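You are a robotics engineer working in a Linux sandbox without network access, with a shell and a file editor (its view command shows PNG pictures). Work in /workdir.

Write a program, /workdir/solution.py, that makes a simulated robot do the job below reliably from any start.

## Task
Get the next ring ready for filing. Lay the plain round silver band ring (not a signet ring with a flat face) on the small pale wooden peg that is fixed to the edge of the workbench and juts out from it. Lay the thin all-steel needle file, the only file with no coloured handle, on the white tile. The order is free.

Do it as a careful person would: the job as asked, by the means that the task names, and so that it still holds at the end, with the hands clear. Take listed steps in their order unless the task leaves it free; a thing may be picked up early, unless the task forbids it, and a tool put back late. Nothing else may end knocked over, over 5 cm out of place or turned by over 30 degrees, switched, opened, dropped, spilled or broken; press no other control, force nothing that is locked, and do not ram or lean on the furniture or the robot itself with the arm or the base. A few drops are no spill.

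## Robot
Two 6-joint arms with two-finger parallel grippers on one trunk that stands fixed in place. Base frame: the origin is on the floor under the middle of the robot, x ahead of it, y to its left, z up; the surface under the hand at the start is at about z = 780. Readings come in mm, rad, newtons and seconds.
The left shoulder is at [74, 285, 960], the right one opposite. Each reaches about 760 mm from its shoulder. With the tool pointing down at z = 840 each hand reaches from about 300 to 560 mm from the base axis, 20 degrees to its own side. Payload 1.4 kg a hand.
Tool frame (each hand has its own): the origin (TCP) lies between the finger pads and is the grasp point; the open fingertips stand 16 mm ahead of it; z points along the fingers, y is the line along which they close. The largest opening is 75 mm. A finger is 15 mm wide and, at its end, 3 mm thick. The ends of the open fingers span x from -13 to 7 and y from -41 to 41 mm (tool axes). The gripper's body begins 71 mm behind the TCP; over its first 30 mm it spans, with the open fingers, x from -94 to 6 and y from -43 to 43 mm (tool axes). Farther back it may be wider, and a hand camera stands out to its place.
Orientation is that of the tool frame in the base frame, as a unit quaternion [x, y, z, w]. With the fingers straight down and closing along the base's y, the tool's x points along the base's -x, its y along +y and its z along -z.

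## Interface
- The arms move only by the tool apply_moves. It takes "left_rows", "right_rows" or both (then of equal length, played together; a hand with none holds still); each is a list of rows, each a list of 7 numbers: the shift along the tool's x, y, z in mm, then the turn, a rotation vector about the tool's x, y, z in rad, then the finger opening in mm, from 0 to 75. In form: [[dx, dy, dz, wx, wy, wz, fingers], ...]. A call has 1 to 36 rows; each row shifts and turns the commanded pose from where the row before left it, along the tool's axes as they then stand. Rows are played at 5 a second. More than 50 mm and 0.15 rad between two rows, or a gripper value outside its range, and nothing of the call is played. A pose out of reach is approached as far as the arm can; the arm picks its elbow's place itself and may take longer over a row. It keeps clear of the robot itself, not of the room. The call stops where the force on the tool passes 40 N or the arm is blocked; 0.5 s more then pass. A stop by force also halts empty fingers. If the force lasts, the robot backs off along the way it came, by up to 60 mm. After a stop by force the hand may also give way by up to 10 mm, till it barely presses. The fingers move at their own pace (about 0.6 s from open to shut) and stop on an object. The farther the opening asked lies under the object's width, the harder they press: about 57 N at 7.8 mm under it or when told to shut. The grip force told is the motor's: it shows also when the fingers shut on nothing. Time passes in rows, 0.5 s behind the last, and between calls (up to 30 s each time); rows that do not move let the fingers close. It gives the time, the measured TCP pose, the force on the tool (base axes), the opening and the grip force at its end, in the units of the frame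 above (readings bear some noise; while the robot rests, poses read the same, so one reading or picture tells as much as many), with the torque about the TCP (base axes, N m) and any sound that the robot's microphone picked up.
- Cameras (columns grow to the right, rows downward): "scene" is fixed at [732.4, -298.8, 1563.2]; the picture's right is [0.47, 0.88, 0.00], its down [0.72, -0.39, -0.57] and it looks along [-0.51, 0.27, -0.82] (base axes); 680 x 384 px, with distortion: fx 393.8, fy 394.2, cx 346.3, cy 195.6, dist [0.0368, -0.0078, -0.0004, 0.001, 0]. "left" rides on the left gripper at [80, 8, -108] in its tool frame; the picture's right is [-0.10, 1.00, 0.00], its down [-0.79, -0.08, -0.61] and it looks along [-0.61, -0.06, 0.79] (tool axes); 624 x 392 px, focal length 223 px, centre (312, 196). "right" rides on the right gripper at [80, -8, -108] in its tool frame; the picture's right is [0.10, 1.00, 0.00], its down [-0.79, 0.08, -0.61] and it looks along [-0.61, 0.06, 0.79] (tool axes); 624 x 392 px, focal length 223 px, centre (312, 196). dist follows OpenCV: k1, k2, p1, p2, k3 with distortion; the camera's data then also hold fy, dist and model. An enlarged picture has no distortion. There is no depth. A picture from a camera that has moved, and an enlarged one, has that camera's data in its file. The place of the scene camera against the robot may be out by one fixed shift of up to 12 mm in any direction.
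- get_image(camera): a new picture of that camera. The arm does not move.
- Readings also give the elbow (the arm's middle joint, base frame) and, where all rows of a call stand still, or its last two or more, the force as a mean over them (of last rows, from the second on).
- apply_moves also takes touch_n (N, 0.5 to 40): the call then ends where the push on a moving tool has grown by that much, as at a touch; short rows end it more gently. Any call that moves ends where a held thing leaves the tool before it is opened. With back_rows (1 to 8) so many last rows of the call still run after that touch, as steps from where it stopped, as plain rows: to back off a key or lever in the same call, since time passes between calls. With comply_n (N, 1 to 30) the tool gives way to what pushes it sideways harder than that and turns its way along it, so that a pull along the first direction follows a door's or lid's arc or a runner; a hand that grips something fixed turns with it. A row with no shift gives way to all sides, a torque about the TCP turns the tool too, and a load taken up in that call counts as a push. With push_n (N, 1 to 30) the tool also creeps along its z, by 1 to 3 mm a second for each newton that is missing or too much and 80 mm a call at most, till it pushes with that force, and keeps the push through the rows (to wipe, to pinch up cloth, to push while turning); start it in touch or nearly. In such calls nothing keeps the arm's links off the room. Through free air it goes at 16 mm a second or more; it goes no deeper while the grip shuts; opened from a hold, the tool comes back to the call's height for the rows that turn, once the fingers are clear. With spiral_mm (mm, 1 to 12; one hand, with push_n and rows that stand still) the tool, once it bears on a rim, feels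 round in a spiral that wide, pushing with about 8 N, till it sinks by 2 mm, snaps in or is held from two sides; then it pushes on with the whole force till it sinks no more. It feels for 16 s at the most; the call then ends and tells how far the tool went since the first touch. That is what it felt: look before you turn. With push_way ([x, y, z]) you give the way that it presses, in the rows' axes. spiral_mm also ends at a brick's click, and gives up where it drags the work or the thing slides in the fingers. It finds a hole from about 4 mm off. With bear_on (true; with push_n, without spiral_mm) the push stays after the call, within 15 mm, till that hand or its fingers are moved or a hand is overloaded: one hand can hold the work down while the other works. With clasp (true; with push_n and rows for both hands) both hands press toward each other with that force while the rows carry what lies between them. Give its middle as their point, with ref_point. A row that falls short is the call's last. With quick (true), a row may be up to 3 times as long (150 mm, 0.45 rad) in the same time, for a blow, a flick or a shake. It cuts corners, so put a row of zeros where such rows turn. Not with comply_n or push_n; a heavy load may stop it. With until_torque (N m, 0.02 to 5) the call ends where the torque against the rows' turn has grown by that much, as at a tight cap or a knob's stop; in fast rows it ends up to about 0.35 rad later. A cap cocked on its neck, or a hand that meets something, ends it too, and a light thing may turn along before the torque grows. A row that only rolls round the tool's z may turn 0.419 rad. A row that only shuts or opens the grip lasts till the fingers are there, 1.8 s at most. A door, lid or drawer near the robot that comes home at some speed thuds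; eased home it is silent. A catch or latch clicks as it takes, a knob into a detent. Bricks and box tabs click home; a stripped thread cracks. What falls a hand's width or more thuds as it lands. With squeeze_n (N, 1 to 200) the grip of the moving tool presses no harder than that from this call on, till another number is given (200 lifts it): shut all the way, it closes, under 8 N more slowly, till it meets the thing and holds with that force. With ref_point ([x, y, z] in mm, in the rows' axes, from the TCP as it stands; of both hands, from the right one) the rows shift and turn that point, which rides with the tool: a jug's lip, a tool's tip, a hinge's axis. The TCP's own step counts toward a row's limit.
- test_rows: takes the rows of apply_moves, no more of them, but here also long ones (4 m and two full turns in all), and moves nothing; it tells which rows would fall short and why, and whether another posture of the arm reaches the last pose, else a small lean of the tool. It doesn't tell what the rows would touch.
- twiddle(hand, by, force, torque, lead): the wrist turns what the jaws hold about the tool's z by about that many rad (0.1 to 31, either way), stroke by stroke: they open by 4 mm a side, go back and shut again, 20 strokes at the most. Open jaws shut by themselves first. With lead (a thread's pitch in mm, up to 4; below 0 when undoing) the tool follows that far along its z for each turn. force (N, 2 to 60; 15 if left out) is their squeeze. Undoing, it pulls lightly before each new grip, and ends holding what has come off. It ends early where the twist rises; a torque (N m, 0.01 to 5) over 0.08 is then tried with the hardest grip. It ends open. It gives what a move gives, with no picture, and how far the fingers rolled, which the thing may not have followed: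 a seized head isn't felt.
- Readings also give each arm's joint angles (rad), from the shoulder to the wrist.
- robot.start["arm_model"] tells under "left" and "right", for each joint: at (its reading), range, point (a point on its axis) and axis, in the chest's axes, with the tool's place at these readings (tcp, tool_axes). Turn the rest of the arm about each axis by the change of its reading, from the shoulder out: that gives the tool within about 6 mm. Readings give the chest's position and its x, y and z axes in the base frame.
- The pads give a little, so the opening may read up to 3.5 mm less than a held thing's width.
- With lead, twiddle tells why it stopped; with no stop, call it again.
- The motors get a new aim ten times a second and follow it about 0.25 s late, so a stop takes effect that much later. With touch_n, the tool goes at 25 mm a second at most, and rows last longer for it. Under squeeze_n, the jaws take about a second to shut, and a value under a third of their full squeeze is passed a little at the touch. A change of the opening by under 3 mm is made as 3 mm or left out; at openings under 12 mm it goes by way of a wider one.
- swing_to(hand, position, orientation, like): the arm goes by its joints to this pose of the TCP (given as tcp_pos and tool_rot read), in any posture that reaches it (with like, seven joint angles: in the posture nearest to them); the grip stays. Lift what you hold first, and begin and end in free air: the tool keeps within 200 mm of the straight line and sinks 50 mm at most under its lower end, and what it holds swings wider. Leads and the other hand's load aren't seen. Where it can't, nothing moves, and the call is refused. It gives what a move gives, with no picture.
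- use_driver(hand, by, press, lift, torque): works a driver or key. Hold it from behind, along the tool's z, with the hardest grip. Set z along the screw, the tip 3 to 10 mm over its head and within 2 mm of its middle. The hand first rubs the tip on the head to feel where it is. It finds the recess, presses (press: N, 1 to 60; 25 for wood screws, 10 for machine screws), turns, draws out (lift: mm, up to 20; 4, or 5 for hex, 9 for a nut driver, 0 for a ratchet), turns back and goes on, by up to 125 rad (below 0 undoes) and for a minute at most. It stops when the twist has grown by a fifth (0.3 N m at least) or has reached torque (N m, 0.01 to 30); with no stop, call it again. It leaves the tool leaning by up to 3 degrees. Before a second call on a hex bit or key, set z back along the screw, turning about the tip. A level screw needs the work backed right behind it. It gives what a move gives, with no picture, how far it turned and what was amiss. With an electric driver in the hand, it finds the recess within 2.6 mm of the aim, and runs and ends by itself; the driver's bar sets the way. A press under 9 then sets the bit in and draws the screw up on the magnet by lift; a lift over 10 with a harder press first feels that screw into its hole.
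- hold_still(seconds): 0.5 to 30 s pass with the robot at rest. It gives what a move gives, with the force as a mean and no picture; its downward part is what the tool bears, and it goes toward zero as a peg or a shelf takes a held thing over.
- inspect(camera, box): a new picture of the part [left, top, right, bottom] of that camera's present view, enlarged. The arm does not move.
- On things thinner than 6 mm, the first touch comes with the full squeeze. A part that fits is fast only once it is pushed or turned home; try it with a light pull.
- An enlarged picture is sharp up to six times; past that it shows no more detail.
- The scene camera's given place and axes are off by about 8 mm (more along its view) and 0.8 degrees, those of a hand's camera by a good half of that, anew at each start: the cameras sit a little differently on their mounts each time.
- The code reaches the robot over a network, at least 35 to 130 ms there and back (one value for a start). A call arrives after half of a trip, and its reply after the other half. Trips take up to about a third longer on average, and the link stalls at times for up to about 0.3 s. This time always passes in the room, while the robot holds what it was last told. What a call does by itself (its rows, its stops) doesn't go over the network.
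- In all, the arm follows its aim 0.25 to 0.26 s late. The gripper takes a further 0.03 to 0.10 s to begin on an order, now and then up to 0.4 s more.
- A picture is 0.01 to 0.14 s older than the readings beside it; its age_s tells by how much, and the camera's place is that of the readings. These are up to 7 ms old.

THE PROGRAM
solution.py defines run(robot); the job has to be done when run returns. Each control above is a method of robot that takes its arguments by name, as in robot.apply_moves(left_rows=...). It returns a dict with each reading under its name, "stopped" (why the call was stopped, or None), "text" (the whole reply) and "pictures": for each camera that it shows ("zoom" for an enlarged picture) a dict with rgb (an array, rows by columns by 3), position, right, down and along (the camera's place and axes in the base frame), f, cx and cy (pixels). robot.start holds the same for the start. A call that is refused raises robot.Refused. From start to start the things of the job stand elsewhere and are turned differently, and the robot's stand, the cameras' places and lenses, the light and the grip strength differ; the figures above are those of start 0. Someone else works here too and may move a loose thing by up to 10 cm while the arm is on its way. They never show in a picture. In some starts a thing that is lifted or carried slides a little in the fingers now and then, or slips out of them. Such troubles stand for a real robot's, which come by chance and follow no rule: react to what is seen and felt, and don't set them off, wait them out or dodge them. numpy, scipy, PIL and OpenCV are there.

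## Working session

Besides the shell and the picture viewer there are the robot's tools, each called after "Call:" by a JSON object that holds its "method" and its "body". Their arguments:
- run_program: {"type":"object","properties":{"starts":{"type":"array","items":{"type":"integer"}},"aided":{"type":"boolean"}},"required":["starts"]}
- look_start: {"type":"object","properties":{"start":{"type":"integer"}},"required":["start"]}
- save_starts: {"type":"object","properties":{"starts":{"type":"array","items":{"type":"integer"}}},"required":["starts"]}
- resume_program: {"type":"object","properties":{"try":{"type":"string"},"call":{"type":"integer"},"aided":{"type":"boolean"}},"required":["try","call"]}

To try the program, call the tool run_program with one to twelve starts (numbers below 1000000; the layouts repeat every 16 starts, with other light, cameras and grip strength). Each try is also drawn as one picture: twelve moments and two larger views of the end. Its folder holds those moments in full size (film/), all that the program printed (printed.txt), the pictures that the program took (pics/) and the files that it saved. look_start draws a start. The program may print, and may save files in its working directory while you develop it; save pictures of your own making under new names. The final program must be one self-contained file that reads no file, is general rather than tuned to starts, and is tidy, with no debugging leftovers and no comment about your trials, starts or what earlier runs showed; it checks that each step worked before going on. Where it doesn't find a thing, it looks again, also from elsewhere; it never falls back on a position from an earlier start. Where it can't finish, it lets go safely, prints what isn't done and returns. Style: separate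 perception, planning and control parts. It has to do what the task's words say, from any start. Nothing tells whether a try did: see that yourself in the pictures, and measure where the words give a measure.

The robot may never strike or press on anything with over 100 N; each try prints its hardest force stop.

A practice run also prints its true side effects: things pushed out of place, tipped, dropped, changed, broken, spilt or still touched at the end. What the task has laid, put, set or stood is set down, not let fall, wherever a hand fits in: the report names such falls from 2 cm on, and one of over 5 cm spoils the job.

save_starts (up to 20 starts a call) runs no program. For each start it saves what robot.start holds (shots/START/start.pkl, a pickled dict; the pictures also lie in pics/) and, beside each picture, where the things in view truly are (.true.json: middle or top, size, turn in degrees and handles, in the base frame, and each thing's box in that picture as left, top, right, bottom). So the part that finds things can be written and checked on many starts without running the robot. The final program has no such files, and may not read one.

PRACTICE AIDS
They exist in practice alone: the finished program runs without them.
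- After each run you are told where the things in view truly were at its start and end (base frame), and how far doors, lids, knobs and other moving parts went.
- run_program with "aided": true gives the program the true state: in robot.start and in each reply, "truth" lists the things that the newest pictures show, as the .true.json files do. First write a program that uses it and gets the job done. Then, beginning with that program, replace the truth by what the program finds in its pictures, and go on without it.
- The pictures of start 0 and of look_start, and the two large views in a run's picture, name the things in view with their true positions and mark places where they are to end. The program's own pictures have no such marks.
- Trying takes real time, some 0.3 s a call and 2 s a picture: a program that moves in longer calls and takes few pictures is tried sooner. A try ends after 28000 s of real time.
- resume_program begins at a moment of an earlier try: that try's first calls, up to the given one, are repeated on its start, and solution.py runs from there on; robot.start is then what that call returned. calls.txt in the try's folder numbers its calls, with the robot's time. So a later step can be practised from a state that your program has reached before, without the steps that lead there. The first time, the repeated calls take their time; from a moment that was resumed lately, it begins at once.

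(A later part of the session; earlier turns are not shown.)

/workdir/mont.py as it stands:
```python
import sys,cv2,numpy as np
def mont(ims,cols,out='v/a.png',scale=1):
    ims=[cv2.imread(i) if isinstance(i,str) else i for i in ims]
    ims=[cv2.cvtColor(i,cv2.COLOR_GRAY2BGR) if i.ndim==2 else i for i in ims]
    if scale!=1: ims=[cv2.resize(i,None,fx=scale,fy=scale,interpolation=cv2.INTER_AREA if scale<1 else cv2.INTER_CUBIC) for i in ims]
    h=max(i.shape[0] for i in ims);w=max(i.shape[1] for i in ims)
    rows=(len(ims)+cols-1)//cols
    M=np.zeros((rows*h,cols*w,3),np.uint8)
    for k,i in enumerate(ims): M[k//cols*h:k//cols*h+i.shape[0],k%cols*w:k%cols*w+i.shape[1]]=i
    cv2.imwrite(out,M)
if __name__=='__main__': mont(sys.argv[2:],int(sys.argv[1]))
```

Call:
{"method": "run_program", "body": {"starts": [200,201,202,203,204,205,206,207,208,209,210,211]}}

```text
start 200: the program ran to its end; ended at 204 s after 151 calls; force stops 0; side effects: none; picture: runs/022_start200/film.png
truly, at the start (base frame, mm): plain band ring middle [274.0, -149.0, 785.0], turned 167.0 degrees; bench pin middle [198.0, -168.0, 786.0], turned -90.0 degrees; half-round needle file middle [245.0, -115.0, 782.0], turned 107.0 degrees; white tile top [575.0, -97.0, 786.0], turned -94.0 degrees; signet ring middle [283.0, -6.0, 791.0], turned -100.0 degrees; signet ring middle [299.0, -4.0, 790.0], turned 158.0 degrees; signet ring middle [254.0, 29.0, 792.0], turned -96.0 degrees; signet ring middle [268.0, -46.0, 788.0], turned 78.0 degrees; signet ring middle [281.0, -58.0, 789.0], turned -126.0 degrees; signet ring middle [267.0, 72.0, 790.0], turned -92.0 degrees; paintbrush middle [357.0, -38.0, 784.0], turned -147.0 degrees; red bottle cap middle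 [320.0, -145.0, 786.0], turned -90.0 degrees; soldering brick middle [281.0, -364.0, 798.0], turned -90.0 degrees; tweezers arm middle [296.0, -251.0, 784.0], turned to 0.0 degrees (shut 0.0, open 4.0); steel tweezers middle [304.0, -247.0, 784.0], turned -1.0 degrees; brass wire brush middle [241.0, -224.0, 798.0], turned -165.0 degrees
truly, at the end (base frame, mm): plain band ring middle [198.0, -168.0, 797.0], turned -177.0 degrees; bench pin middle [198.0, -168.0, 786.0], turned -90.0 degrees; half-round needle file middle [576.0, -94.0, 788.0], turned 10.0 degrees; white tile top [575.0, -97.0, 786.0], turned -94.0 degrees; flat-nose pliers middle [350.0, -228.0, 784.0], turned 9.0 degrees; tweezers arm middle [296.0, -251.0, 784.0], turned to 0.0 degrees (shut 0.0, open 4.0); steel tweezers middle [304.0, -247.0, 784.0], turned -1.0 degrees; flat-nose pliers handle middle [350.0, -217.0, 783.0], turned to 0.0 degrees (shut 0.0, open 28.0); brass wire brush middle [241.0, -224.0, 798.0], turned -165.0 degrees; crucible shard middle [302.0, -186.0, 782.0], turned -90.0 degrees; soldering brick middle [281.0, -364.0, 798.0], turned -90.0 degrees; rouge bar middle [370.0, 370.0, 791.0], turned -75.0 degrees; red bottle cap middle [320.0, -145.0, 786.0], turned -90.0 degrees; flat needle file middle [445.0, -238.0, 783.0], turned -86.0 degrees; round needle file middle [467.0, -246.0, 783.0], turned -89.0 degrees; square needle file middle [489.0, -254.0, 783.0], turned -92.0 degrees
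truly, parts that move: tweezers arm turns from 0 (shut) to 4 (open) degrees: 0 at the start, 0 to 0 on the way, 0 at the end; polisher switch turns from 13 (shut) to -13 (open) degrees: 13 at the start, 13 to 13 on the way, 13 at the end; polishing mop turns from 0 (shut) to 360 (open) degrees: -0 at the start, -0 to -0 on the way, -0 at the end; flat-nose pliers handle turns from 0 (shut) to 28 (open) degrees: 0 at the start, 0 to 0 on the way, 0 at the end; round-nose pliers handle turns from 0 (shut) to 28 (open) degrees: 0 at the start, 0 to 0 on the way, 0 at the end; catch drawer slides from 0 (shut) to 270 (open) mm: 0 at the start, 0 to 0 on the way, 0 at the end

start 201: the program ran to its end; ended at 202 s after 153 calls; force stops 0; side effects: none; picture: runs/022_start201/film.png
truly, at the start (base frame, mm): plain band ring middle [223.0, -149.0, 785.0], turned 35.0 degrees; bench pin middle [198.0, -168.0, 786.0], turned -90.0 degrees; half-round needle file middle [245.0, -115.0, 782.0], turned 107.0 degrees; white tile top [575.0, -97.0, 786.0], turned -94.0 degrees; signet ring middle [283.0, -6.0, 791.0], turned -100.0 degrees; signet ring middle [299.0, -4.0, 790.0], turned 158.0 degrees; signet ring middle [268.0, -46.0, 788.0], turned 78.0 degrees; signet ring middle [254.0, 29.0, 792.0], turned -96.0 degrees; signet ring middle [281.0, -58.0, 789.0], turned -126.0 degrees; signet ring middle [267.0, 72.0, 790.0], turned -92.0 degrees; paintbrush middle [357.0, -38.0, 784.0], turned -147.0 degrees; brass wire brush middle [241.0, -223.0, 798.0], turned -165.0 degrees; tweezers arm middle [296.0, -251.0, 784.0], turned to 0.0 degrees (shut 0.0, open 4.0); steel tweezers middle [304.0, -247.0, 784.0], turned -1.0 degrees; soldering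 brick middle [281.0, -364.0, 798.0], turned -90.0 degrees; flat-nose pliers middle [350.0, -228.0, 784.0], turned 9.0 degrees
truly, at the end (base frame, mm): plain band ring middle [200.0, -169.0, 797.0], turned 40.0 degrees; bench pin middle [198.0, -168.0, 786.0], turned -90.0 degrees; half-round needle file middle [582.0, -93.0, 788.0], turned 10.0 degrees; white tile top [575.0, -97.0, 786.0], turned -94.0 degrees; tweezers arm middle [296.0, -251.0, 784.0], turned to 0.0 degrees (shut 0.0, open 4.0); steel tweezers middle [304.0, -247.0, 784.0], turned -1.0 degrees; flat-nose pliers middle [350.0, -228.0, 784.0], turned 9.0 degrees; flat-nose pliers handle middle [350.0, -217.0, 783.0], turned to 0.0 degrees (shut 0.0, open 28.0); brass wire brush middle [241.0, -223.0, 798.0], turned -165.0 degrees; crucible shard middle [302.0, -186.0, 782.0], turned -90.0 degrees; soldering brick middle [281.0, -364.0, 798.0], turned -90.0 degrees; rouge bar middle [370.0, 370.0, 791.0], turned -75.0 degrees; red bottle cap middle [320.0, -145.0, 786.0], turned -90.0 degrees; flat needle file middle [445.0, -238.0, 783.0], turned -86.0 degrees; round needle file middle [467.0, -246.0, 783.0], turned -89.0 degrees; polisher switch middle [455.0, 385.0, 809.0], turned to 13.0 degrees (shut 13.0, open -13.0)
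truly, parts that move: tweezers arm turns from 0 (shut) to 4 (open) degrees: 0 at the start, 0 to 0 on the way, 0 at the end; flat-nose pliers handle turns from 0 (shut) to 28 (open) degrees: 0 at the start, 0 to 0 on the way, 0 at the end; polishing mop turns from 0 (shut) to 360 (open) degrees: -0 at the start, -0 to -0 on the way, -0 at the end; polisher switch turns from 13 (shut) to -13 (open) degrees: 13 at the start, 13 to 13 on the way, 13 at the end; round-nose pliers handle turns from 0 (shut) to 28 (open) degrees: 0 at the start, 0 to 0 on the way, 0 at the end; catch drawer slides from 0 (shut) to 270 (open) mm: 0 at the start, 0 to 0 on the way, 0 at the end

start 202: the program ran to its end; ended at 209 s after 149 calls; force stops 0; side effects: none; picture: runs/022_start202/film.png
truly, at the start (base frame, mm): plain band ring middle [243.0, -166.0, 785.0], turned 62.0 degrees; bench pin middle [198.0, -168.0, 786.0], turned -90.0 degrees; half-round needle file middle [245.0, -115.0, 782.0], turned 107.0 degrees; white tile top [575.0, -97.0, 786.0], turned -94.0 degrees; signet ring middle [254.0, 29.0, 792.0], turned -96.0 degrees; signet ring middle [267.0, 72.0, 790.0], turned -92.0 degrees; signet ring middle [283.0, -6.0, 791.0], turned -100.0 degrees; signet ring middle [299.0, -4.0, 790.0], turned 158.0 degrees; signet ring middle [268.0, -46.0, 788.0], turned 78.0 degrees; signet ring middle [281.0, -58.0, 789.0], turned -126.0 degrees; paintbrush middle [357.0, -38.0, 784.0], turned -147.0 degrees; brass wire brush middle [241.0, -224.0, 798.0], turned -165.0 degrees; steel tweezers middle [304.0, -247.0, 784.0], turned -1.0 degrees; tweezers arm middle [296.0, -251.0, 784.0], turned to 0.0 degrees (shut 0.0, open 4.0); flat-nose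 pliers middle [350.0, -228.0, 784.0], turned 9.0 degrees; flat-nose pliers handle middle [350.0, -217.0, 783.0], turned to 0.0 degrees (shut 0.0, open 28.0)
truly, at the end (base frame, mm): plain band ring middle [199.0, -167.0, 797.0], turned 64.0 degrees; bench pin middle [198.0, -168.0, 786.0], turned -90.0 degrees; half-round needle file middle [584.0, -94.0, 788.0], turned 10.0 degrees; white tile top [576.0, -100.0, 786.0], turned -94.0 degrees; tweezers arm middle [296.0, -251.0, 784.0], turned to 0.0 degrees (shut 0.0, open 4.0); steel tweezers middle [304.0, -247.0, 784.0], turned -1.0 degrees; flat-nose pliers middle [350.0, -228.0, 784.0], turned 9.0 degrees; flat-nose pliers handle middle [350.0, -217.0, 783.0], turned to 0.0 degrees (shut 0.0, open 28.0); brass wire brush middle [241.0, -224.0, 798.0], turned -165.0 degrees; crucible shard middle [302.0, -186.0, 782.0], turned -90.0 degrees; soldering brick middle [281.0, -364.0, 798.0], turned -90.0 degrees; rouge bar middle [370.0, 370.0, 791.0], turned -75.0 degrees; red bottle cap middle [320.0, -145.0, 786.0], turned -90.0 degrees; flat needle file middle [445.0, -238.0, 783.0], turned -86.0 degrees; round needle file middle [467.0, -246.0, 783.0], turned -89.0 degrees; polisher switch middle [456.0, 385.0, 809.0], turned to 13.0 degrees (shut 13.0, open -13.0)
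truly, parts that move: tweezers arm turns from 0 (shut) to 4 (open) degrees: 0 at the start, 0 to 0 on the way, 0 at the end; flat-nose pliers handle turns from 0 (shut) to 28 (open) degrees: 0 at the start, 0 to 0 on the way, 0 at the end; polisher switch turns from 13 (shut) to -13 (open) degrees: 13 at the start, 13 to 13 on the way, 13 at the end; polishing mop turns from 0 (shut) to 360 (open) degrees: -0 at the start, -0 to -0 on the way, -0 at the end; round-nose pliers handle turns from 0 (shut) to 28 (open) degrees: 0 at the start, 0 to 0 on the way, 0 at the end; catch drawer slides from 0 (shut) to 270 (open) mm: 0 at the start, 0 to 0 on the way, 0 at the end

start 203: the program ran to its end; ended at 224 s after 156 calls; force stops 0; side effects: none; picture: runs/022_start203/film.png
truly, at the start (base frame, mm): plain band ring middle [239.0, -160.0, 785.0], turned -157.0 degrees; bench pin middle [198.0, -168.0, 786.0], turned -90.0 degrees; half-round needle file middle [245.0, -115.0, 782.0], turned 107.0 degrees; white tile top [575.0, -97.0, 786.0], turned -94.0 degrees; signet ring middle [254.0, 29.0, 792.0], turned -96.0 degrees; signet ring middle [267.0, 72.0, 790.0], turned -92.0 degrees; signet ring middle [283.0, -6.0, 791.0], turned -100.0 degrees; signet ring middle [299.0, -4.0, 790.0], turned 158.0 degrees; signet ring middle [268.0, -46.0, 788.0], turned 78.0 degrees; soldering brick middle [281.0, -364.0, 798.0], turned -90.0 degrees; signet ring middle [281.0, -58.0, 789.0], turned -126.0 degrees; flat-nose pliers middle [350.0, -228.0, 784.0], turned 9.0 degrees; tweezers arm middle [296.0, -251.0, 784.0], turned to 0.0 degrees (shut 0.0, open 4.0); paintbrush middle [357.0, -38.0, 784.0], turned -147.0 degrees;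 steel tweezers middle [304.0, -247.0, 784.0], turned -1.0 degrees; flat-nose pliers handle middle [350.0, -217.0, 783.0], turned to 0.0 degrees (shut 0.0, open 28.0)
truly, at the end (base frame, mm): plain band ring middle [199.0, -167.0, 797.0], turned -151.0 degrees; bench pin middle [198.0, -168.0, 786.0], turned -90.0 degrees; half-round needle file middle [580.0, -93.0, 788.0], turned 10.0 degrees; white tile top [575.0, -97.0, 786.0], turned -94.0 degrees; tweezers arm middle [296.0, -251.0, 784.0], turned to 0.0 degrees (shut 0.0, open 4.0); flat-nose pliers middle [350.0, -228.0, 784.0], turned 9.0 degrees; steel tweezers middle [304.0, -247.0, 784.0], turned -1.0 degrees; flat-nose pliers handle middle [350.0, -217.0, 783.0], turned to 0.0 degrees (shut 0.0, open 28.0); brass wire brush middle [241.0, -224.0, 798.0], turned -165.0 degrees; crucible shard middle [302.0, -186.0, 782.0], turned -90.0 degrees; soldering brick middle [281.0, -364.0, 798.0], turned -90.0 degrees; rouge bar middle [370.0, 370.0, 791.0], turned -75.0 degrees; red bottle cap middle [320.0, -145.0, 786.0], turned -90.0 degrees; flat needle file middle [445.0, -238.0, 783.0], turned -86.0 degrees; round needle file middle [467.0, -246.0, 783.0], turned -89.0 degrees; square needle file middle [489.0, -254.0, 783.0], turned -92.0 degrees
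truly, parts that move: tweezers arm turns from 0 (shut) to 4 (open) degrees: 0 at the start, 0 to 0 on the way, 0 at the end; flat-nose pliers handle turns from 0 (shut) to 28 (open) degrees: 0 at the start, 0 to 0 on the way, 0 at the end; round-nose pliers handle turns from 0 (shut) to 28 (open) degrees: 0 at the start, 0 to 0 on the way, 0 at the end; polishing mop turns from 0 (shut) to 360 (open) degrees: -0 at the start, -0 to -0 on the way, -0 at the end; polisher switch turns from 13 (shut) to -13 (open) degrees: 13 at the start, 13 to 13 on the way, 13 at the end; catch drawer slides from 0 (shut) to 270 (open) mm: 0 at the start, 0 to 0 on the way, 0 at the end

start 204: the program ran to its end; ended at 222 s after 151 calls; force stops 0; side effects: none; picture: runs/022_start204/film.png
truly, at the start (base frame, mm): plain band ring middle [224.0, -153.0, 785.0], turned 3.0 degrees; bench pin middle [198.0, -168.0, 786.0], turned -90.0 degrees; half-round needle file middle [245.0, -115.0, 782.0], turned 107.0 degrees; white tile top [575.0, -97.0, 786.0], turned -94.0 degrees; signet ring middle [283.0, -6.0, 791.0], turned -100.0 degrees; signet ring middle [254.0, 29.0, 792.0], turned -96.0 degrees; signet ring middle [299.0, -4.0, 790.0], turned 158.0 degrees; signet ring middle [268.0, -46.0, 788.0], turned 78.0 degrees; signet ring middle [267.0, 72.0, 790.0], turned -92.0 degrees; signet ring middle [281.0, -58.0, 789.0], turned -126.0 degrees; paintbrush middle [357.0, -38.0, 784.0], turned -147.0 degrees; red bottle cap middle [320.0, -145.0, 786.0], turned -90.0 degrees; soldering brick middle [281.0, -364.0, 798.0], turned -90.0 degrees; tweezers arm middle [296.0, -251.0, 784.0], turned to 0.0 degrees (shut 0.0, open 4.0); steel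 tweezers middle [304.0, -247.0, 784.0], turned -1.0 degrees; brass wire brush middle [241.0, -224.0, 798.0], turned -165.0 degrees
truly, at the end (base frame, mm): plain band ring middle [200.0, -167.0, 797.0], turned 12.0 degrees; bench pin middle [198.0, -168.0, 786.0], turned -90.0 degrees; half-round needle file middle [580.0, -94.0, 788.0], turned 10.0 degrees; white tile top [575.0, -97.0, 786.0], turned -94.0 degrees; tweezers arm middle [296.0, -251.0, 784.0], turned to 0.0 degrees (shut 0.0, open 4.0); steel tweezers middle [304.0, -247.0, 784.0], turned -1.0 degrees; flat-nose pliers middle [350.0, -228.0, 784.0], turned 9.0 degrees; flat-nose pliers handle middle [350.0, -217.0, 783.0], turned to 0.0 degrees (shut 0.0, open 28.0); brass wire brush middle [241.0, -224.0, 798.0], turned -165.0 degrees; crucible shard middle [302.0, -186.0, 782.0], turned -90.0 degrees; soldering brick middle [281.0, -364.0, 798.0], turned -90.0 degrees; rouge bar middle [370.0, 370.0, 791.0], turned -75.0 degrees; red bottle cap middle [320.0, -145.0, 786.0], turned -90.0 degrees; flat needle file middle [445.0, -238.0, 783.0], turned -86.0 degrees; round needle file middle [467.0, -246.0, 783.0], turned -89.0 degrees; polisher switch middle [456.0, 385.0, 809.0], turned to 13.0 degrees (shut 13.0, open -13.0)
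truly, parts that move: tweezers arm turns from 0 (shut) to 4 (open) degrees: 0 at the start, 0 to 0 on the way, 0 at the end; polisher switch turns from 13 (shut) to -13 (open) degrees: 13 at the start, 13 to 13 on the way, 13 at the end; polishing mop turns from 0 (shut) to 360 (open) degrees: -0 at the start, -0 to -0 on the way, -0 at the end; flat-nose pliers handle turns from 0 (shut) to 28 (open) degrees: 0 at the start, 0 to 0 on the way, 0 at the end; round-nose pliers handle turns from 0 (shut) to 28 (open) degrees: 0 at the start, 0 to 0 on the way, 0 at the end; catch drawer slides from 0 (shut) to 270 (open) mm: 0 at the start, 0 to 0 on the way, 0 at the end

start 205: the program ran to its end; ended at 271 s after 188 calls; force stops 0; side effects: none; picture: runs/022_start205/film.png
truly, at the start (base frame, mm): plain band ring middle [218.0, -101.0, 785.0], turned 129.0 degrees; bench pin middle [198.0, -168.0, 786.0], turned -90.0 degrees; half-round needle file middle [245.0, -115.0, 782.0], turned 107.0 degrees; white tile top [575.0, -97.0, 786.0], turned -94.0 degrees; signet ring middle [254.0, 29.0, 792.0], turned -96.0 degrees; signet ring middle [283.0, -6.0, 791.0], turned -100.0 degrees; signet ring middle [299.0, -4.0, 790.0], turned 158.0 degrees; signet ring middle [267.0, 72.0, 790.0], turned -92.0 degrees; signet ring middle [268.0, -46.0, 788.0], turned 78.0 degrees; signet ring middle [281.0, -58.0, 789.0], turned -126.0 degrees; soldering brick middle [281.0, -364.0, 798.0], turned -90.0 degrees; paintbrush middle [357.0, -38.0, 784.0], turned -147.0 degrees; tweezers arm middle [296.0, -251.0, 784.0], turned to 0.0 degrees (shut 0.0, open 4.0); steel tweezers middle [304.0, -247.0, 784.0], turned -1.0 degrees; red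 bottle cap middle [320.0, -145.0, 786.0], turned -90.0 degrees; flat-nose pliers middle [350.0, -228.0, 784.0], turned 9.0 degrees
truly, at the end (base frame, mm): plain band ring middle [197.0, -167.0, 797.0], turned 129.0 degrees; bench pin middle [198.0, -168.0, 786.0], turned -90.0 degrees; half-round needle file middle [581.0, -92.0, 788.0], turned 10.0 degrees; white tile top [575.0, -97.0, 786.0], turned -94.0 degrees; tweezers arm middle [296.0, -251.0, 784.0], turned to 0.0 degrees (shut 0.0, open 4.0); steel tweezers middle [304.0, -247.0, 784.0], turned -1.0 degrees; flat-nose pliers middle [350.0, -228.0, 784.0], turned 9.0 degrees; flat-nose pliers handle middle [350.0, -217.0, 783.0], turned to 0.0 degrees (shut 0.0, open 28.0); brass wire brush middle [241.0, -224.0, 798.0], turned -165.0 degrees; crucible shard middle [302.0, -186.0, 782.0], turned -90.0 degrees; soldering brick middle [281.0, -364.0, 798.0], turned -90.0 degrees; rouge bar middle [370.0, 370.0, 791.0], turned -75.0 degrees; red bottle cap middle [320.0, -145.0, 786.0], turned -90.0 degrees; flat needle file middle [445.0, -238.0, 783.0], turned -86.0 degrees; round needle file middle [467.0, -246.0, 783.0], turned -89.0 degrees; polishing mop middle [520.0, 283.0, 888.0], turned to -0.0 degrees (shut 0.0, open 360.0)
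truly, parts that move: tweezers arm turns from 0 (shut) to 4 (open) degrees: 0 at the start, 0 to 0 on the way, 0 at the end; polisher switch turns from 13 (shut) to -13 (open) degrees: 13 at the start, 13 to 13 on the way, 13 at the end; polishing mop turns from 0 (shut) to 360 (open) degrees: -0 at the start, -0 to -0 on the way, -0 at the end; round-nose pliers handle turns from 0 (shut) to 28 (open) degrees: 0 at the start, 0 to 0 on the way, 0 at the end; flat-nose pliers handle turns from 0 (shut) to 28 (open) degrees: 0 at the start, 0 to 0 on the way, 0 at the end; catch drawer slides from 0 (shut) to 270 (open) mm: 0 at the start, 0 to 0 on the way, 0 at the end

start 206: the program ran to its end; ended at 255 s after 182 calls; force stops 0; side effects: none; picture: runs/022_start206/film.png
truly, at the start (base frame, mm): plain band ring middle [234.0, -163.0, 785.0], turned -51.0 degrees; bench pin middle [198.0, -168.0, 786.0], turned -90.0 degrees; half-round needle file middle [245.0, -115.0, 782.0], turned 107.0 degrees; white tile top [575.0, -97.0, 786.0], turned -94.0 degrees; signet ring middle [254.0, 29.0, 792.0], turned -96.0 degrees; signet ring middle [267.0, 72.0, 790.0], turned -92.0 degrees; signet ring middle [283.0, -6.0, 791.0], turned -100.0 degrees; signet ring middle [299.0, -4.0, 790.0], turned 158.0 degrees; signet ring middle [268.0, -46.0, 788.0], turned 78.0 degrees; signet ring middle [281.0, -58.0, 789.0], turned -126.0 degrees; brass wire brush middle [241.0, -223.0, 798.0], turned -165.0 degrees; tweezers arm middle [296.0, -251.0, 784.0], turned to 0.0 degrees (shut 0.0, open 4.0); steel tweezers middle [304.0, -247.0, 784.0], turned -1.0 degrees; paintbrush middle [357.0, -38.0, 784.0], turned -147.0 degrees;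 flat-nose pliers middle [350.0, -228.0, 784.0], turned 9.0 degrees; flat-nose pliers handle middle [350.0, -217.0, 783.0], turned to 0.0 degrees (shut 0.0, open 28.0)
truly, at the end (base frame, mm): plain band ring middle [198.0, -168.0, 797.0], turned -51.0 degrees; bench pin middle [198.0, -168.0, 786.0], turned -90.0 degrees; half-round needle file middle [578.0, -96.0, 788.0], turned 11.0 degrees; white tile top [575.0, -97.0, 786.0], turned -94.0 degrees; flat-nose pliers middle [350.0, -228.0, 784.0], turned 9.0 degrees; tweezers arm middle [296.0, -251.0, 784.0], turned to 0.0 degrees (shut 0.0, open 4.0); steel tweezers middle [304.0, -247.0, 784.0], turned -1.0 degrees; flat-nose pliers handle middle [350.0, -217.0, 783.0], turned to 0.0 degrees (shut 0.0, open 28.0); brass wire brush middle [241.0, -223.0, 798.0], turned -165.0 degrees; crucible shard middle [302.0, -186.0, 782.0], turned -90.0 degrees; soldering brick middle [281.0, -364.0, 798.0], turned -90.0 degrees; rouge bar middle [370.0, 370.0, 791.0], turned -75.0 degrees; red bottle cap middle [320.0, -145.0, 786.0], turned -90.0 degrees; flat needle file middle [445.0, -238.0, 783.0], turned -86.0 degrees; round needle file middle [467.0, -246.0, 783.0], turned -89.0 degrees; square needle file middle [489.0, -254.0, 783.0], turned -92.0 degrees
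truly, parts that move: tweezers arm turns from 0 (shut) to 4 (open) degrees: 0 at the start, 0 to 0 on the way, 0 at the end; flat-nose pliers handle turns from 0 (shut) to 28 (open) degrees: 0 at the start, 0 to 0 on the way, 0 at the end; polisher switch turns from 13 (shut) to -13 (open) degrees: 13 at the start, 13 to 13 on the way, 13 at the end; polishing mop turns from 0 (shut) to 360 (open) degrees: -0 at the start, -0 to -0 on the way, -0 at the end; round-nose pliers handle turns from 0 (shut) to 28 (open) degrees: 0 at the start, 0 to 0 on the way, 0 at the end; catch drawer slides from 0 (shut) to 270 (open) mm: 0 at the start, 0 to 0 on the way, 0 at the end

start 207: the program ran to its end; ended at 220 s after 156 calls; force stops 0; side effects: none; picture: runs/022_start207/film.png
truly, at the start (base frame, mm): plain band ring middle [279.0, -125.0, 785.0], turned -89.0 degrees; bench pin middle [198.0, -168.0, 786.0], turned -90.0 degrees; half-round needle file middle [245.0, -115.0, 782.0], turned 107.0 degrees; white tile top [575.0, -97.0, 786.0], turned -94.0 degrees; signet ring middle [283.0, -6.0, 791.0], turned -100.0 degrees; signet ring middle [299.0, -4.0, 790.0], turned 158.0 degrees; signet ring middle [254.0, 29.0, 792.0], turned -96.0 degrees; signet ring middle [268.0, -46.0, 788.0], turned 78.0 degrees; signet ring middle [281.0, -58.0, 789.0], turned -126.0 degrees; signet ring middle [267.0, 72.0, 790.0], turned -92.0 degrees; paintbrush middle [357.0, -38.0, 784.0], turned -147.0 degrees; red bottle cap middle [320.0, -145.0, 786.0], turned -90.0 degrees; brass wire brush middle [241.0, -224.0, 798.0], turned -165.0 degrees; tweezers arm middle [296.0, -251.0, 784.0], turned to 0.0 degrees (shut 0.0, open 4.0);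 steel tweezers middle [304.0, -247.0, 784.0], turned -1.0 degrees; flat-nose pliers middle [350.0, -228.0, 784.0], turned 9.0 degrees
truly, at the end (base frame, mm): plain band ring middle [199.0, -167.0, 797.0], turned -153.0 degrees; bench pin middle [198.0, -168.0, 786.0], turned -90.0 degrees; half-round needle file middle [582.0, -93.0, 788.0], turned 10.0 degrees; white tile top [575.0, -97.0, 786.0], turned -94.0 degrees; tweezers arm middle [296.0, -251.0, 784.0], turned to 0.0 degrees (shut 0.0, open 4.0); steel tweezers middle [304.0, -247.0, 784.0], turned -1.0 degrees; flat-nose pliers middle [350.0, -228.0, 784.0], turned 9.0 degrees; flat-nose pliers handle middle [350.0, -217.0, 783.0], turned to 0.0 degrees (shut 0.0, open 28.0); brass wire brush middle [241.0, -224.0, 798.0], turned -165.0 degrees; crucible shard middle [302.0, -186.0, 782.0], turned -90.0 degrees; soldering brick middle [281.0, -364.0, 798.0], turned -90.0 degrees; rouge bar middle [370.0, 370.0, 791.0], turned -75.0 degrees; red bottle cap middle [320.0, -145.0, 786.0], turned -90.0 degrees; flat needle file middle [445.0, -238.0, 783.0], turned -86.0 degrees; round needle file middle [467.0, -246.0, 783.0], turned -89.0 degrees; polishing mop middle [520.0, 283.0, 888.0], turned to -0.0 degrees (shut 0.0, open 360.0)
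truly, parts that move: tweezers arm turns from 0 (shut) to 4 (open) degrees: 0 at the start, 0 to 0 on the way, 0 at the end; polishing mop turns from 0 (shut) to 360 (open) degrees: -0 at the start, -0 to -0 on the way, -0 at the end; polisher switch turns from 13 (shut) to -13 (open) degrees: 13 at the start, 13 to 13 on the way, 13 at the end; flat-nose pliers handle turns from 0 (shut) to 28 (open) degrees: 0 at the start, 0 to 0 on the way, 0 at the end; round-nose pliers handle turns from 0 (shut) to 28 (open) degrees: 0 at the start, 0 to 0 on the way, 0 at the end; catch drawer slides from 0 (shut) to 270 (open) mm: 0 at the start, 0 to 0 on the way, 0 at the end

start 208: the program ran to its end; ended at 205 s after 150 calls; force stops 0; side effects: none; picture: runs/022_start208/film.png
truly, at the start (base frame, mm): plain band ring middle [238.0, -163.0, 785.0], turned -103.0 degrees; bench pin middle [198.0, -168.0, 786.0], turned -90.0 degrees; half-round needle file middle [245.0, -115.0, 782.0], turned 107.0 degrees; white tile top [575.0, -97.0, 786.0], turned -94.0 degrees; signet ring middle [283.0, -6.0, 791.0], turned -100.0 degrees; signet ring middle [254.0, 29.0, 792.0], turned -96.0 degrees; signet ring middle [299.0, -4.0, 790.0], turned 158.0 degrees; signet ring middle [268.0, -46.0, 788.0], turned 78.0 degrees; signet ring middle [281.0, -58.0, 789.0], turned -126.0 degrees; soldering brick middle [281.0, -364.0, 798.0], turned -90.0 degrees; signet ring middle [267.0, 72.0, 790.0], turned -92.0 degrees; paintbrush middle [357.0, -38.0, 784.0], turned -147.0 degrees; tweezers arm middle [296.0, -251.0, 784.0], turned to 0.0 degrees (shut 0.0, open 4.0); steel tweezers middle [304.0, -247.0, 784.0], turned -1.0 degrees; flat-nose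 pliers middle [350.0, -228.0, 784.0], turned 9.0 degrees; flat-nose pliers handle middle [350.0, -217.0, 783.0], turned to 0.0 degrees (shut 0.0, open 28.0)
truly, at the end (base frame, mm): plain band ring middle [198.0, -168.0, 797.0], turned -104.0 degrees; bench pin middle [198.0, -168.0, 786.0], turned -90.0 degrees; half-round needle file middle [579.0, -94.0, 788.0], turned 10.0 degrees; white tile top [575.0, -97.0, 786.0], turned -94.0 degrees; tweezers arm middle [296.0, -251.0, 784.0], turned to 0.0 degrees (shut 0.0, open 4.0); steel tweezers middle [304.0, -247.0, 784.0], turned -1.0 degrees; flat-nose pliers middle [350.0, -228.0, 784.0], turned 9.0 degrees; flat-nose pliers handle middle [350.0, -217.0, 783.0], turned to 0.0 degrees (shut 0.0, open 28.0); brass wire brush middle [241.0, -224.0, 798.0], turned -165.0 degrees; crucible shard middle [302.0, -186.0, 782.0], turned -90.0 degrees; soldering brick middle [281.0, -364.0, 798.0], turned -90.0 degrees; rouge bar middle [370.0, 370.0, 791.0], turned -75.0 degrees; red bottle cap middle [320.0, -145.0, 786.0], turned -90.0 degrees; flat needle file middle [445.0, -238.0, 783.0], turned -86.0 degrees; round needle file middle [467.0, -246.0, 783.0], turned -89.0 degrees; square needle file middle [489.0, -254.0, 783.0], turned -92.0 degrees
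truly, parts that move: tweezers arm turns from 0 (shut) to 4 (open) degrees: 0 at the start, 0 to 0 on the way, 0 at the end; flat-nose pliers handle turns from 0 (shut) to 28 (open) degrees: 0 at the start, 0 to 0 on the way, 0 at the end; round-nose pliers handle turns from 0 (shut) to 28 (open) degrees: 0 at the start, 0 to 0 on the way, 0 at the end; polishing mop turns from 0 (shut) to 360 (open) degrees: -0 at the start, -0 to -0 on the way, -0 at the end; polisher switch turns from 13 (shut) to -13 (open) degrees: 13 at the start, 13 to 13 on the way, 13 at the end; catch drawer slides from 0 (shut) to 270 (open) mm: 0 at the start, 0 to 0 on the way, 0 at the end

start 209: the program ran to its end; ended at 213 s after 153 calls; force stops 0; side effects: none; picture: runs/022_start209/film.png
truly, at the start (base frame, mm): plain band ring middle [267.0, -139.0, 785.0], turned 9.0 degrees; bench pin middle [198.0, -168.0, 786.0], turned -90.0 degrees; half-round needle file middle [245.0, -115.0, 782.0], turned 107.0 degrees; white tile top [575.0, -97.0, 786.0], turned -94.0 degrees; signet ring middle [254.0, 29.0, 792.0], turned -96.0 degrees; signet ring middle [283.0, -6.0, 791.0], turned -100.0 degrees; signet ring middle [267.0, 72.0, 790.0], turned -92.0 degrees; signet ring middle [299.0, -4.0, 790.0], turned 158.0 degrees; soldering brick middle [281.0, -364.0, 798.0], turned -90.0 degrees; brass wire brush middle [241.0, -223.0, 798.0], turned -165.0 degrees; tweezers arm middle [296.0, -251.0, 784.0], turned to 0.0 degrees (shut 0.0, open 4.0); signet ring middle [268.0, -46.0, 788.0], turned 78.0 degrees; steel tweezers middle [304.0, -247.0, 784.0], turned -1.0 degrees; signet ring middle [281.0, -58.0, 789.0], turned -126.0 degrees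; paintbrush middle [357.0, -38.0, 784.0], turned -147.0 degrees; flat-nose pliers middle [350.0, -228.0, 784.0], turned 9.0 degrees
truly, at the end (base frame, mm): plain band ring middle [198.0, -168.0, 797.0], turned 19.0 degrees; bench pin middle [198.0, -168.0, 786.0], turned -90.0 degrees; half-round needle file middle [585.0, -91.0, 788.0], turned 11.0 degrees; white tile top [575.0, -97.0, 786.0], turned -94.0 degrees; flat-nose pliers middle [350.0, -228.0, 784.0], turned 9.0 degrees; tweezers arm middle [296.0, -251.0, 784.0], turned to 0.0 degrees (shut 0.0, open 4.0); steel tweezers middle [304.0, -247.0, 784.0], turned -1.0 degrees; flat-nose pliers handle middle [350.0, -217.0, 783.0], turned to 0.0 degrees (shut 0.0, open 28.0); brass wire brush middle [241.0, -223.0, 798.0], turned -165.0 degrees; crucible shard middle [302.0, -186.0, 782.0], turned -90.0 degrees; soldering brick middle [281.0, -364.0, 798.0], turned -90.0 degrees; rouge bar middle [370.0, 370.0, 791.0], turned -75.0 degrees; red bottle cap middle [320.0, -145.0, 786.0], turned -90.0 degrees; flat needle file middle [445.0, -238.0, 783.0], turned -86.0 degrees; round needle file middle [467.0, -246.0, 783.0], turned -89.0 degrees; square needle file middle [489.0, -254.0, 783.0], turned -92.0 degrees
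truly, parts that move: tweezers arm turns from 0 (shut) to 4 (open) degrees: 0 at the start, 0 to 0 on the way, 0 at the end; flat-nose pliers handle turns from 0 (shut) to 28 (open) degrees: 0 at the start, 0 to 0 on the way, 0 at the end; polisher switch turns from 13 (shut) to -13 (open) degrees: 13 at the start, 13 to 13 on the way, 13 at the end; polishing mop turns from 0 (shut) to 360 (open) degrees: -0 at the start, -0 to -0 on the way, -0 at the end; round-nose pliers handle turns from 0 (shut) to 28 (open) degrees: 0 at the start, 0 to 0 on the way, 0 at the end; catch drawer slides from 0 (shut) to 270 (open) mm: 0 at the start, 0 to 0 on the way, 0 at the end

start 210: the program ran to its end; ended at 220 s after 156 calls; force stops 0; side effects: none; picture: runs/022_start210/film.png
truly, at the start (base frame, mm): plain band ring middle [236.0, -172.0, 785.0], turned 115.0 degrees; bench pin middle [198.0, -168.0, 786.0], turned -90.0 degrees; half-round needle file middle [245.0, -115.0, 782.0], turned 107.0 degrees; white tile top [575.0, -97.0, 786.0], turned -94.0 degrees; signet ring middle [254.0, 29.0, 792.0], turned -96.0 degrees; signet ring middle [267.0, 72.0, 790.0], turned -92.0 degrees; signet ring middle [283.0, -6.0, 791.0], turned -100.0 degrees; signet ring middle [299.0, -4.0, 790.0], turned 158.0 degrees; signet ring middle [268.0, -46.0, 788.0], turned 78.0 degrees; signet ring middle [281.0, -58.0, 789.0], turned -126.0 degrees; brass wire brush middle [241.0, -224.0, 798.0], turned -165.0 degrees; paintbrush middle [357.0, -38.0, 784.0], turned -147.0 degrees; tweezers arm middle [296.0, -251.0, 784.0], turned to 0.0 degrees (shut 0.0, open 4.0); steel tweezers middle [304.0, -247.0, 784.0], turned -1.0 degrees;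 flat-nose pliers middle [350.0, -228.0, 784.0], turned 9.0 degrees; soldering brick middle [281.0, -364.0, 798.0], turned -90.0 degrees
truly, at the end (base frame, mm): plain band ring middle [199.0, -167.0, 797.0], turned 115.0 degrees; bench pin middle [198.0, -168.0, 786.0], turned -90.0 degrees; half-round needle file middle [578.0, -93.0, 788.0], turned 10.0 degrees; white tile top [575.0, -97.0, 786.0], turned -94.0 degrees; tweezers arm middle [296.0, -251.0, 784.0], turned to 0.0 degrees (shut 0.0, open 4.0); steel tweezers middle [304.0, -247.0, 784.0], turned -1.0 degrees; flat-nose pliers middle [350.0, -228.0, 784.0], turned 9.0 degrees; flat-nose pliers handle middle [350.0, -217.0, 783.0], turned to 0.0 degrees (shut 0.0, open 28.0); brass wire brush middle [241.0, -224.0, 798.0], turned -165.0 degrees; crucible shard middle [302.0, -186.0, 782.0], turned -90.0 degrees; soldering brick middle [281.0, -364.0, 798.0], turned -90.0 degrees; rouge bar middle [370.0, 370.0, 791.0], turned -75.0 degrees; red bottle cap middle [320.0, -145.0, 786.0], turned -90.0 degrees; flat needle file middle [445.0, -238.0, 783.0], turned -86.0 degrees; round needle file middle [467.0, -246.0, 783.0], turned -89.0 degrees; polishing mop middle [520.0, 283.0, 888.0], turned to -0.0 degrees (shut 0.0, open 360.0)
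truly, parts that move: tweezers arm turns from 0 (shut) to 4 (open) degrees: 0 at the start, 0 to 0 on the way, 0 at the end; polishing mop turns from 0 (shut) to 360 (open) degrees: -0 at the start, -0 to -0 on the way, -0 at the end; polisher switch turns from 13 (shut) to -13 (open) degrees: 13 at the start, 13 to 13 on the way, 13 at the end; flat-nose pliers handle turns from 0 (shut) to 28 (open) degrees: 0 at the start, 0 to 0 on the way, 0 at the end; round-nose pliers handle turns from 0 (shut) to 28 (open) degrees: 0 at the start, 0 to 0 on the way, 0 at the end; catch drawer slides from 0 (shut) to 270 (open) mm: 0 at the start, 0 to 0 on the way, 0 at the end

start 211: the program ran to its end; ended at 271 s after 182 calls; force stops 0; side effects: none; picture: runs/022_start211/film.png
truly, at the start (base frame, mm): plain band ring middle [211.0, -125.0, 785.0], turned 17.0 degrees; bench pin middle [198.0, -168.0, 786.0], turned -90.0 degrees; half-round needle file middle [245.0, -115.0, 782.0], turned 107.0 degrees; white tile top [575.0, -97.0, 786.0], turned -94.0 degrees; signet ring middle [254.0, 29.0, 792.0], turned -96.0 degrees; signet ring middle [267.0, 72.0, 790.0], turned -92.0 degrees; signet ring middle [283.0, -6.0, 791.0], turned -100.0 degrees; brass wire brush middle [241.0, -224.0, 798.0], turned -165.0 degrees; signet ring middle [299.0, -4.0, 790.0], turned 158.0 degrees; tweezers arm middle [296.0, -251.0, 784.0], turned to 0.0 degrees (shut 0.0, open 4.0); steel tweezers middle [304.0, -247.0, 784.0], turned -1.0 degrees; signet ring middle [268.0, -46.0, 788.0], turned 78.0 degrees; soldering brick middle [281.0, -364.0, 798.0], turned -90.0 degrees; signet ring middle [281.0, -58.0, 789.0], turned -126.0 degrees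; flat-nose pliers middle [350.0, -228.0, 784.0], turned 9.0 degrees; flat-nose pliers handle middle [350.0, -217.0, 783.0], turned to 0.0 degrees (shut 0.0, open 28.0)
truly, at the end (base frame, mm): plain band ring middle [198.0, -168.0, 797.0], turned 17.0 degrees; bench pin middle [198.0, -168.0, 786.0], turned -90.0 degrees; half-round needle file middle [580.0, -93.0, 788.0], turned 9.0 degrees; white tile top [575.0, -97.0, 786.0], turned -94.0 degrees; flat-nose pliers middle [350.0, -228.0, 784.0], turned 9.0 degrees; tweezers arm middle [296.0, -251.0, 784.0], turned to 0.0 degrees (shut 0.0, open 4.0); steel tweezers middle [304.0, -247.0, 784.0], turned -1.0 degrees; flat-nose pliers handle middle [350.0, -217.0, 783.0], turned to 0.0 degrees (shut 0.0, open 28.0); brass wire brush middle [241.0, -224.0, 798.0], turned -165.0 degrees; crucible shard middle [302.0, -186.0, 782.0], turned -90.0 degrees; soldering brick middle [281.0, -364.0, 798.0], turned -90.0 degrees; rouge bar middle [370.0, 370.0, 791.0], turned -75.0 degrees; red bottle cap middle [320.0, -145.0, 786.0], turned -90.0 degrees; flat needle file middle [445.0, -238.0, 783.0], turned -86.0 degrees; round needle file middle [467.0, -246.0, 783.0], turned -89.0 degrees; square needle file middle [489.0, -254.0, 783.0], turned -92.0 degrees
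truly, parts that move: tweezers arm turns from 0 (shut) to 4 (open) degrees: 0 at the start, 0 to 0 on the way, 0 at the end; flat-nose pliers handle turns from 0 (shut) to 28 (open) degrees: 0 at the start, 0 to 0 on the way, 0 at the end; polishing mop turns from 0 (shut) to 360 (open) degrees: -0 at the start, -0 to -0 on the way, -0 at the end; polisher switch turns from 13 (shut) to -13 (open) degrees: 13 at the start, 13 to 13 on the way, 13 at the end; round-nose pliers handle turns from 0 (shut) to 28 (open) degrees: 0 at the start, 0 to 0 on the way, 0 at the end; catch drawer slides from 0 (shut) to 270 (open) mm: 0 at the start, 0 to 0 on the way, 0 at the end
```

```bash
cd /workdir && md5sum solution.py exp/final_b.py; cat runs/022_start*/printed.txt | wc -c; for s in 205 206 211; do echo "== $s"; awk '{printf "%s", ($4=="apply_moves"?"m":$4=="get_image"?"G":$4=="inspect"?"z":"t")}' runs/022_start$s/calls.txt; echo; done; python3 - <<'EOF'
import glob
from mont import mont
ims=[]
for s in (205,206,211):
    z=sorted(glob.glob(f'runs/022_start{s}/pics/*_zoom.png'));print(s,len(z))
    ims+=[z[k] for k in (13,15,16,18)]
mont(ims,4,scale=0.6)
EOF
```

```text
48a2c79434a3d3cde81df99930c51dc1  solution.py
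48a2c79434a3d3cde81df99930c51dc1  exp/final_b.py
0
== 205
mmGmGmGmGmGtmGtmGtmGtmGtmGtmGtmGzmGzmGztmGzmGzmGzttmGzmmmmmGzmmmmtmmGzmmmmmmmmmmmtmmGzmGzmGztmGzmGzmGzttmGzmmGzmmmtmmGzmGzmGztmGzmGzmGzttmGzmmGzmmmmmmtmmGmmmmmmmmmmmmtmmGzmGzmGztmGzmGzmGzm
== 206
mmGmGmGmGmGtmGtmGtmGtmGtmGtmGtmGzmGzmGztmGzmGzmGzttmGzmmmmmGzmmmmmmtmmGzmmmmmmmmmmmmtmmGzmGzmGztmGzmGzmGzttmGzmmmtmGzmGzmGztmGzmGzmGzttmGzmGzmmmmmmtmmGmmmmmmmmmtmmGzmGzmGztmGzmGzmGzm
== 211
mmGmGmGmGmGtmGtmGtmGtmGtmGtmGtmGzmGzmGztmGzmGzmGzttmGzmmmmmGzmmmmtmmGzmmmmmmmmmmtmmGzmGzmGztmGzmGzmGzttmGzmmmtmGzmGzmGztmGzmGzmGzttmGzmmmmmGzmmmmmmtmmGmmmmmmmmmtmmGzmGzmGztmGzmGzmGzm
205 31
206 30
211 30
```

View /workdir/v/a.png

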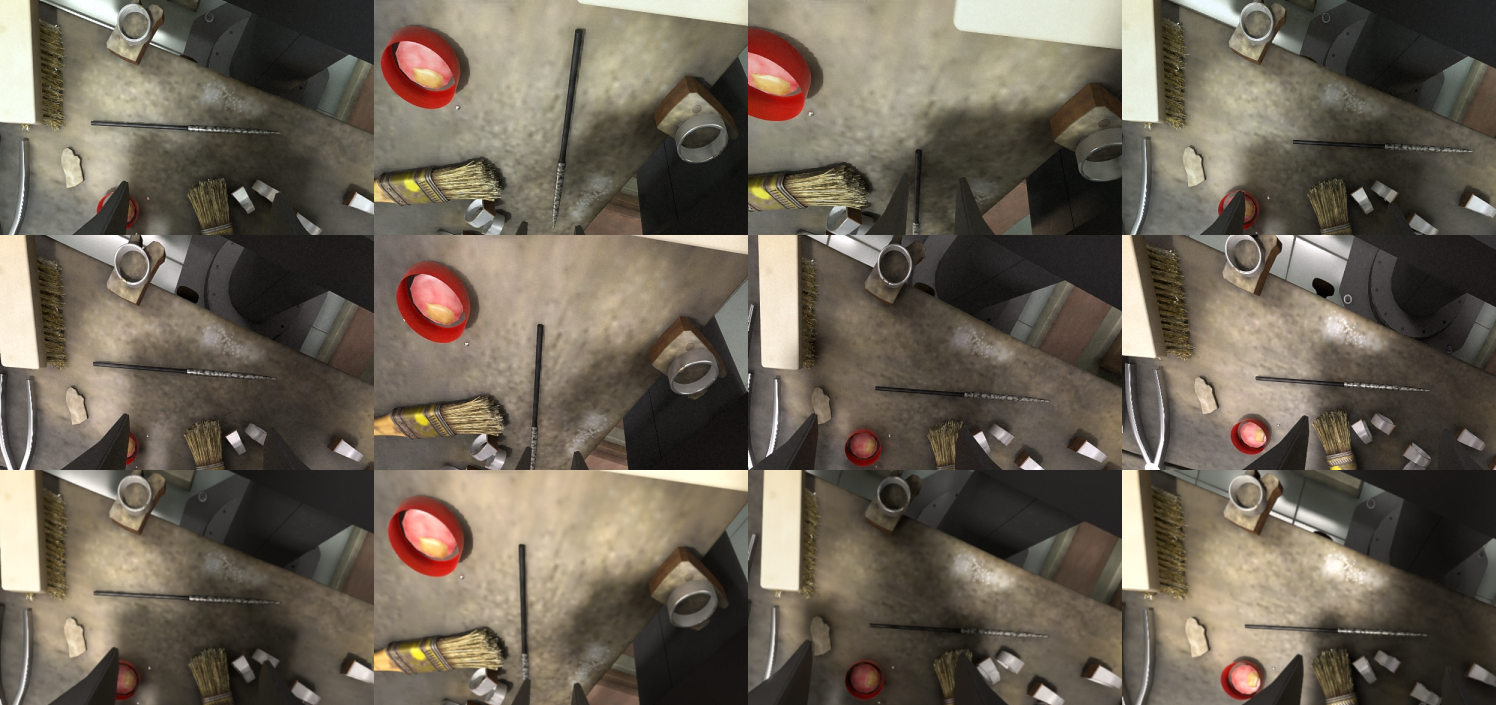

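View /workdir/runs/022_start202/film.png

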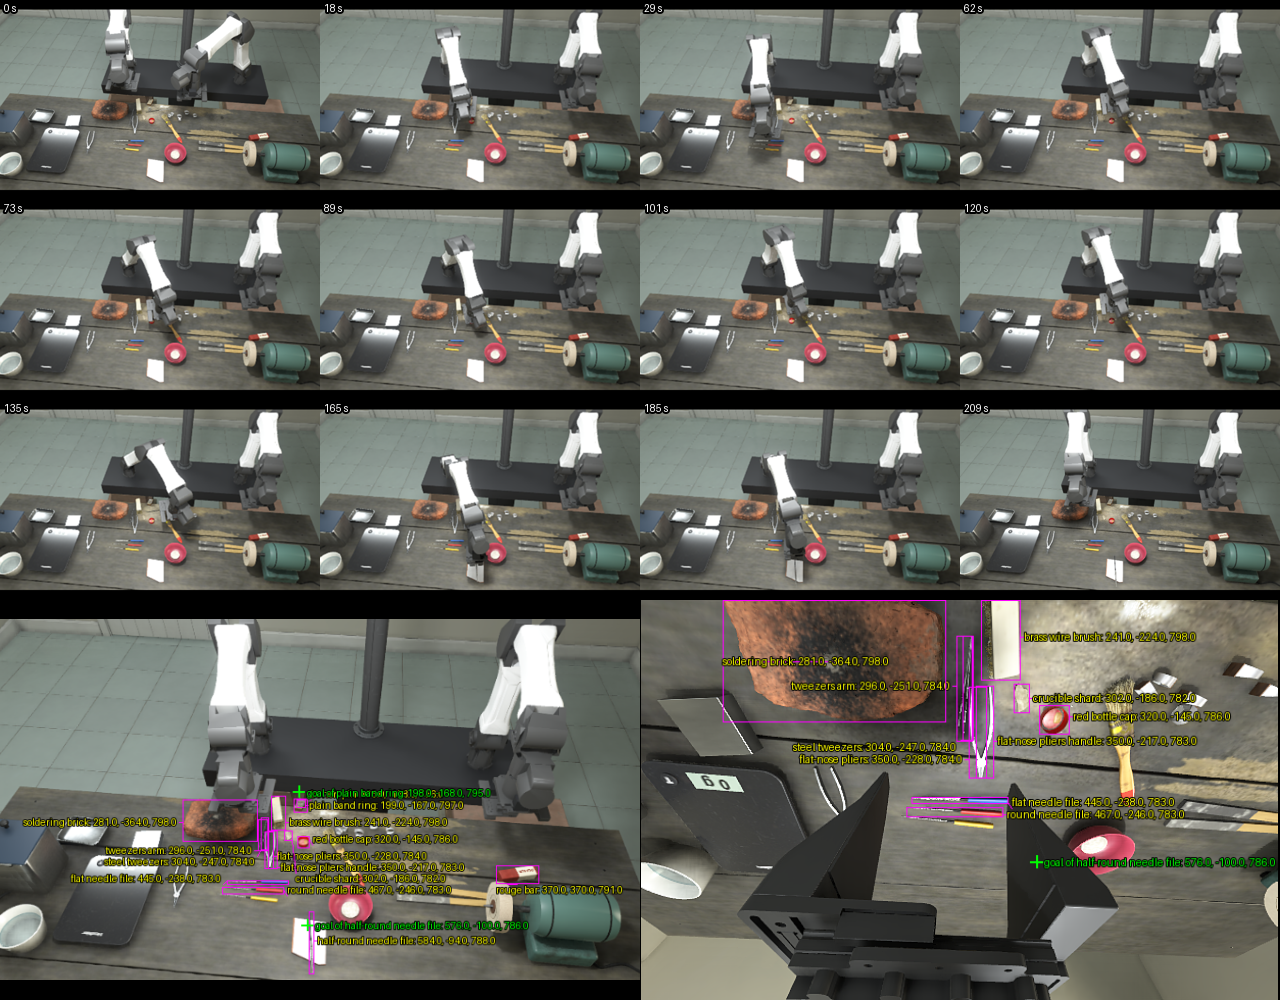

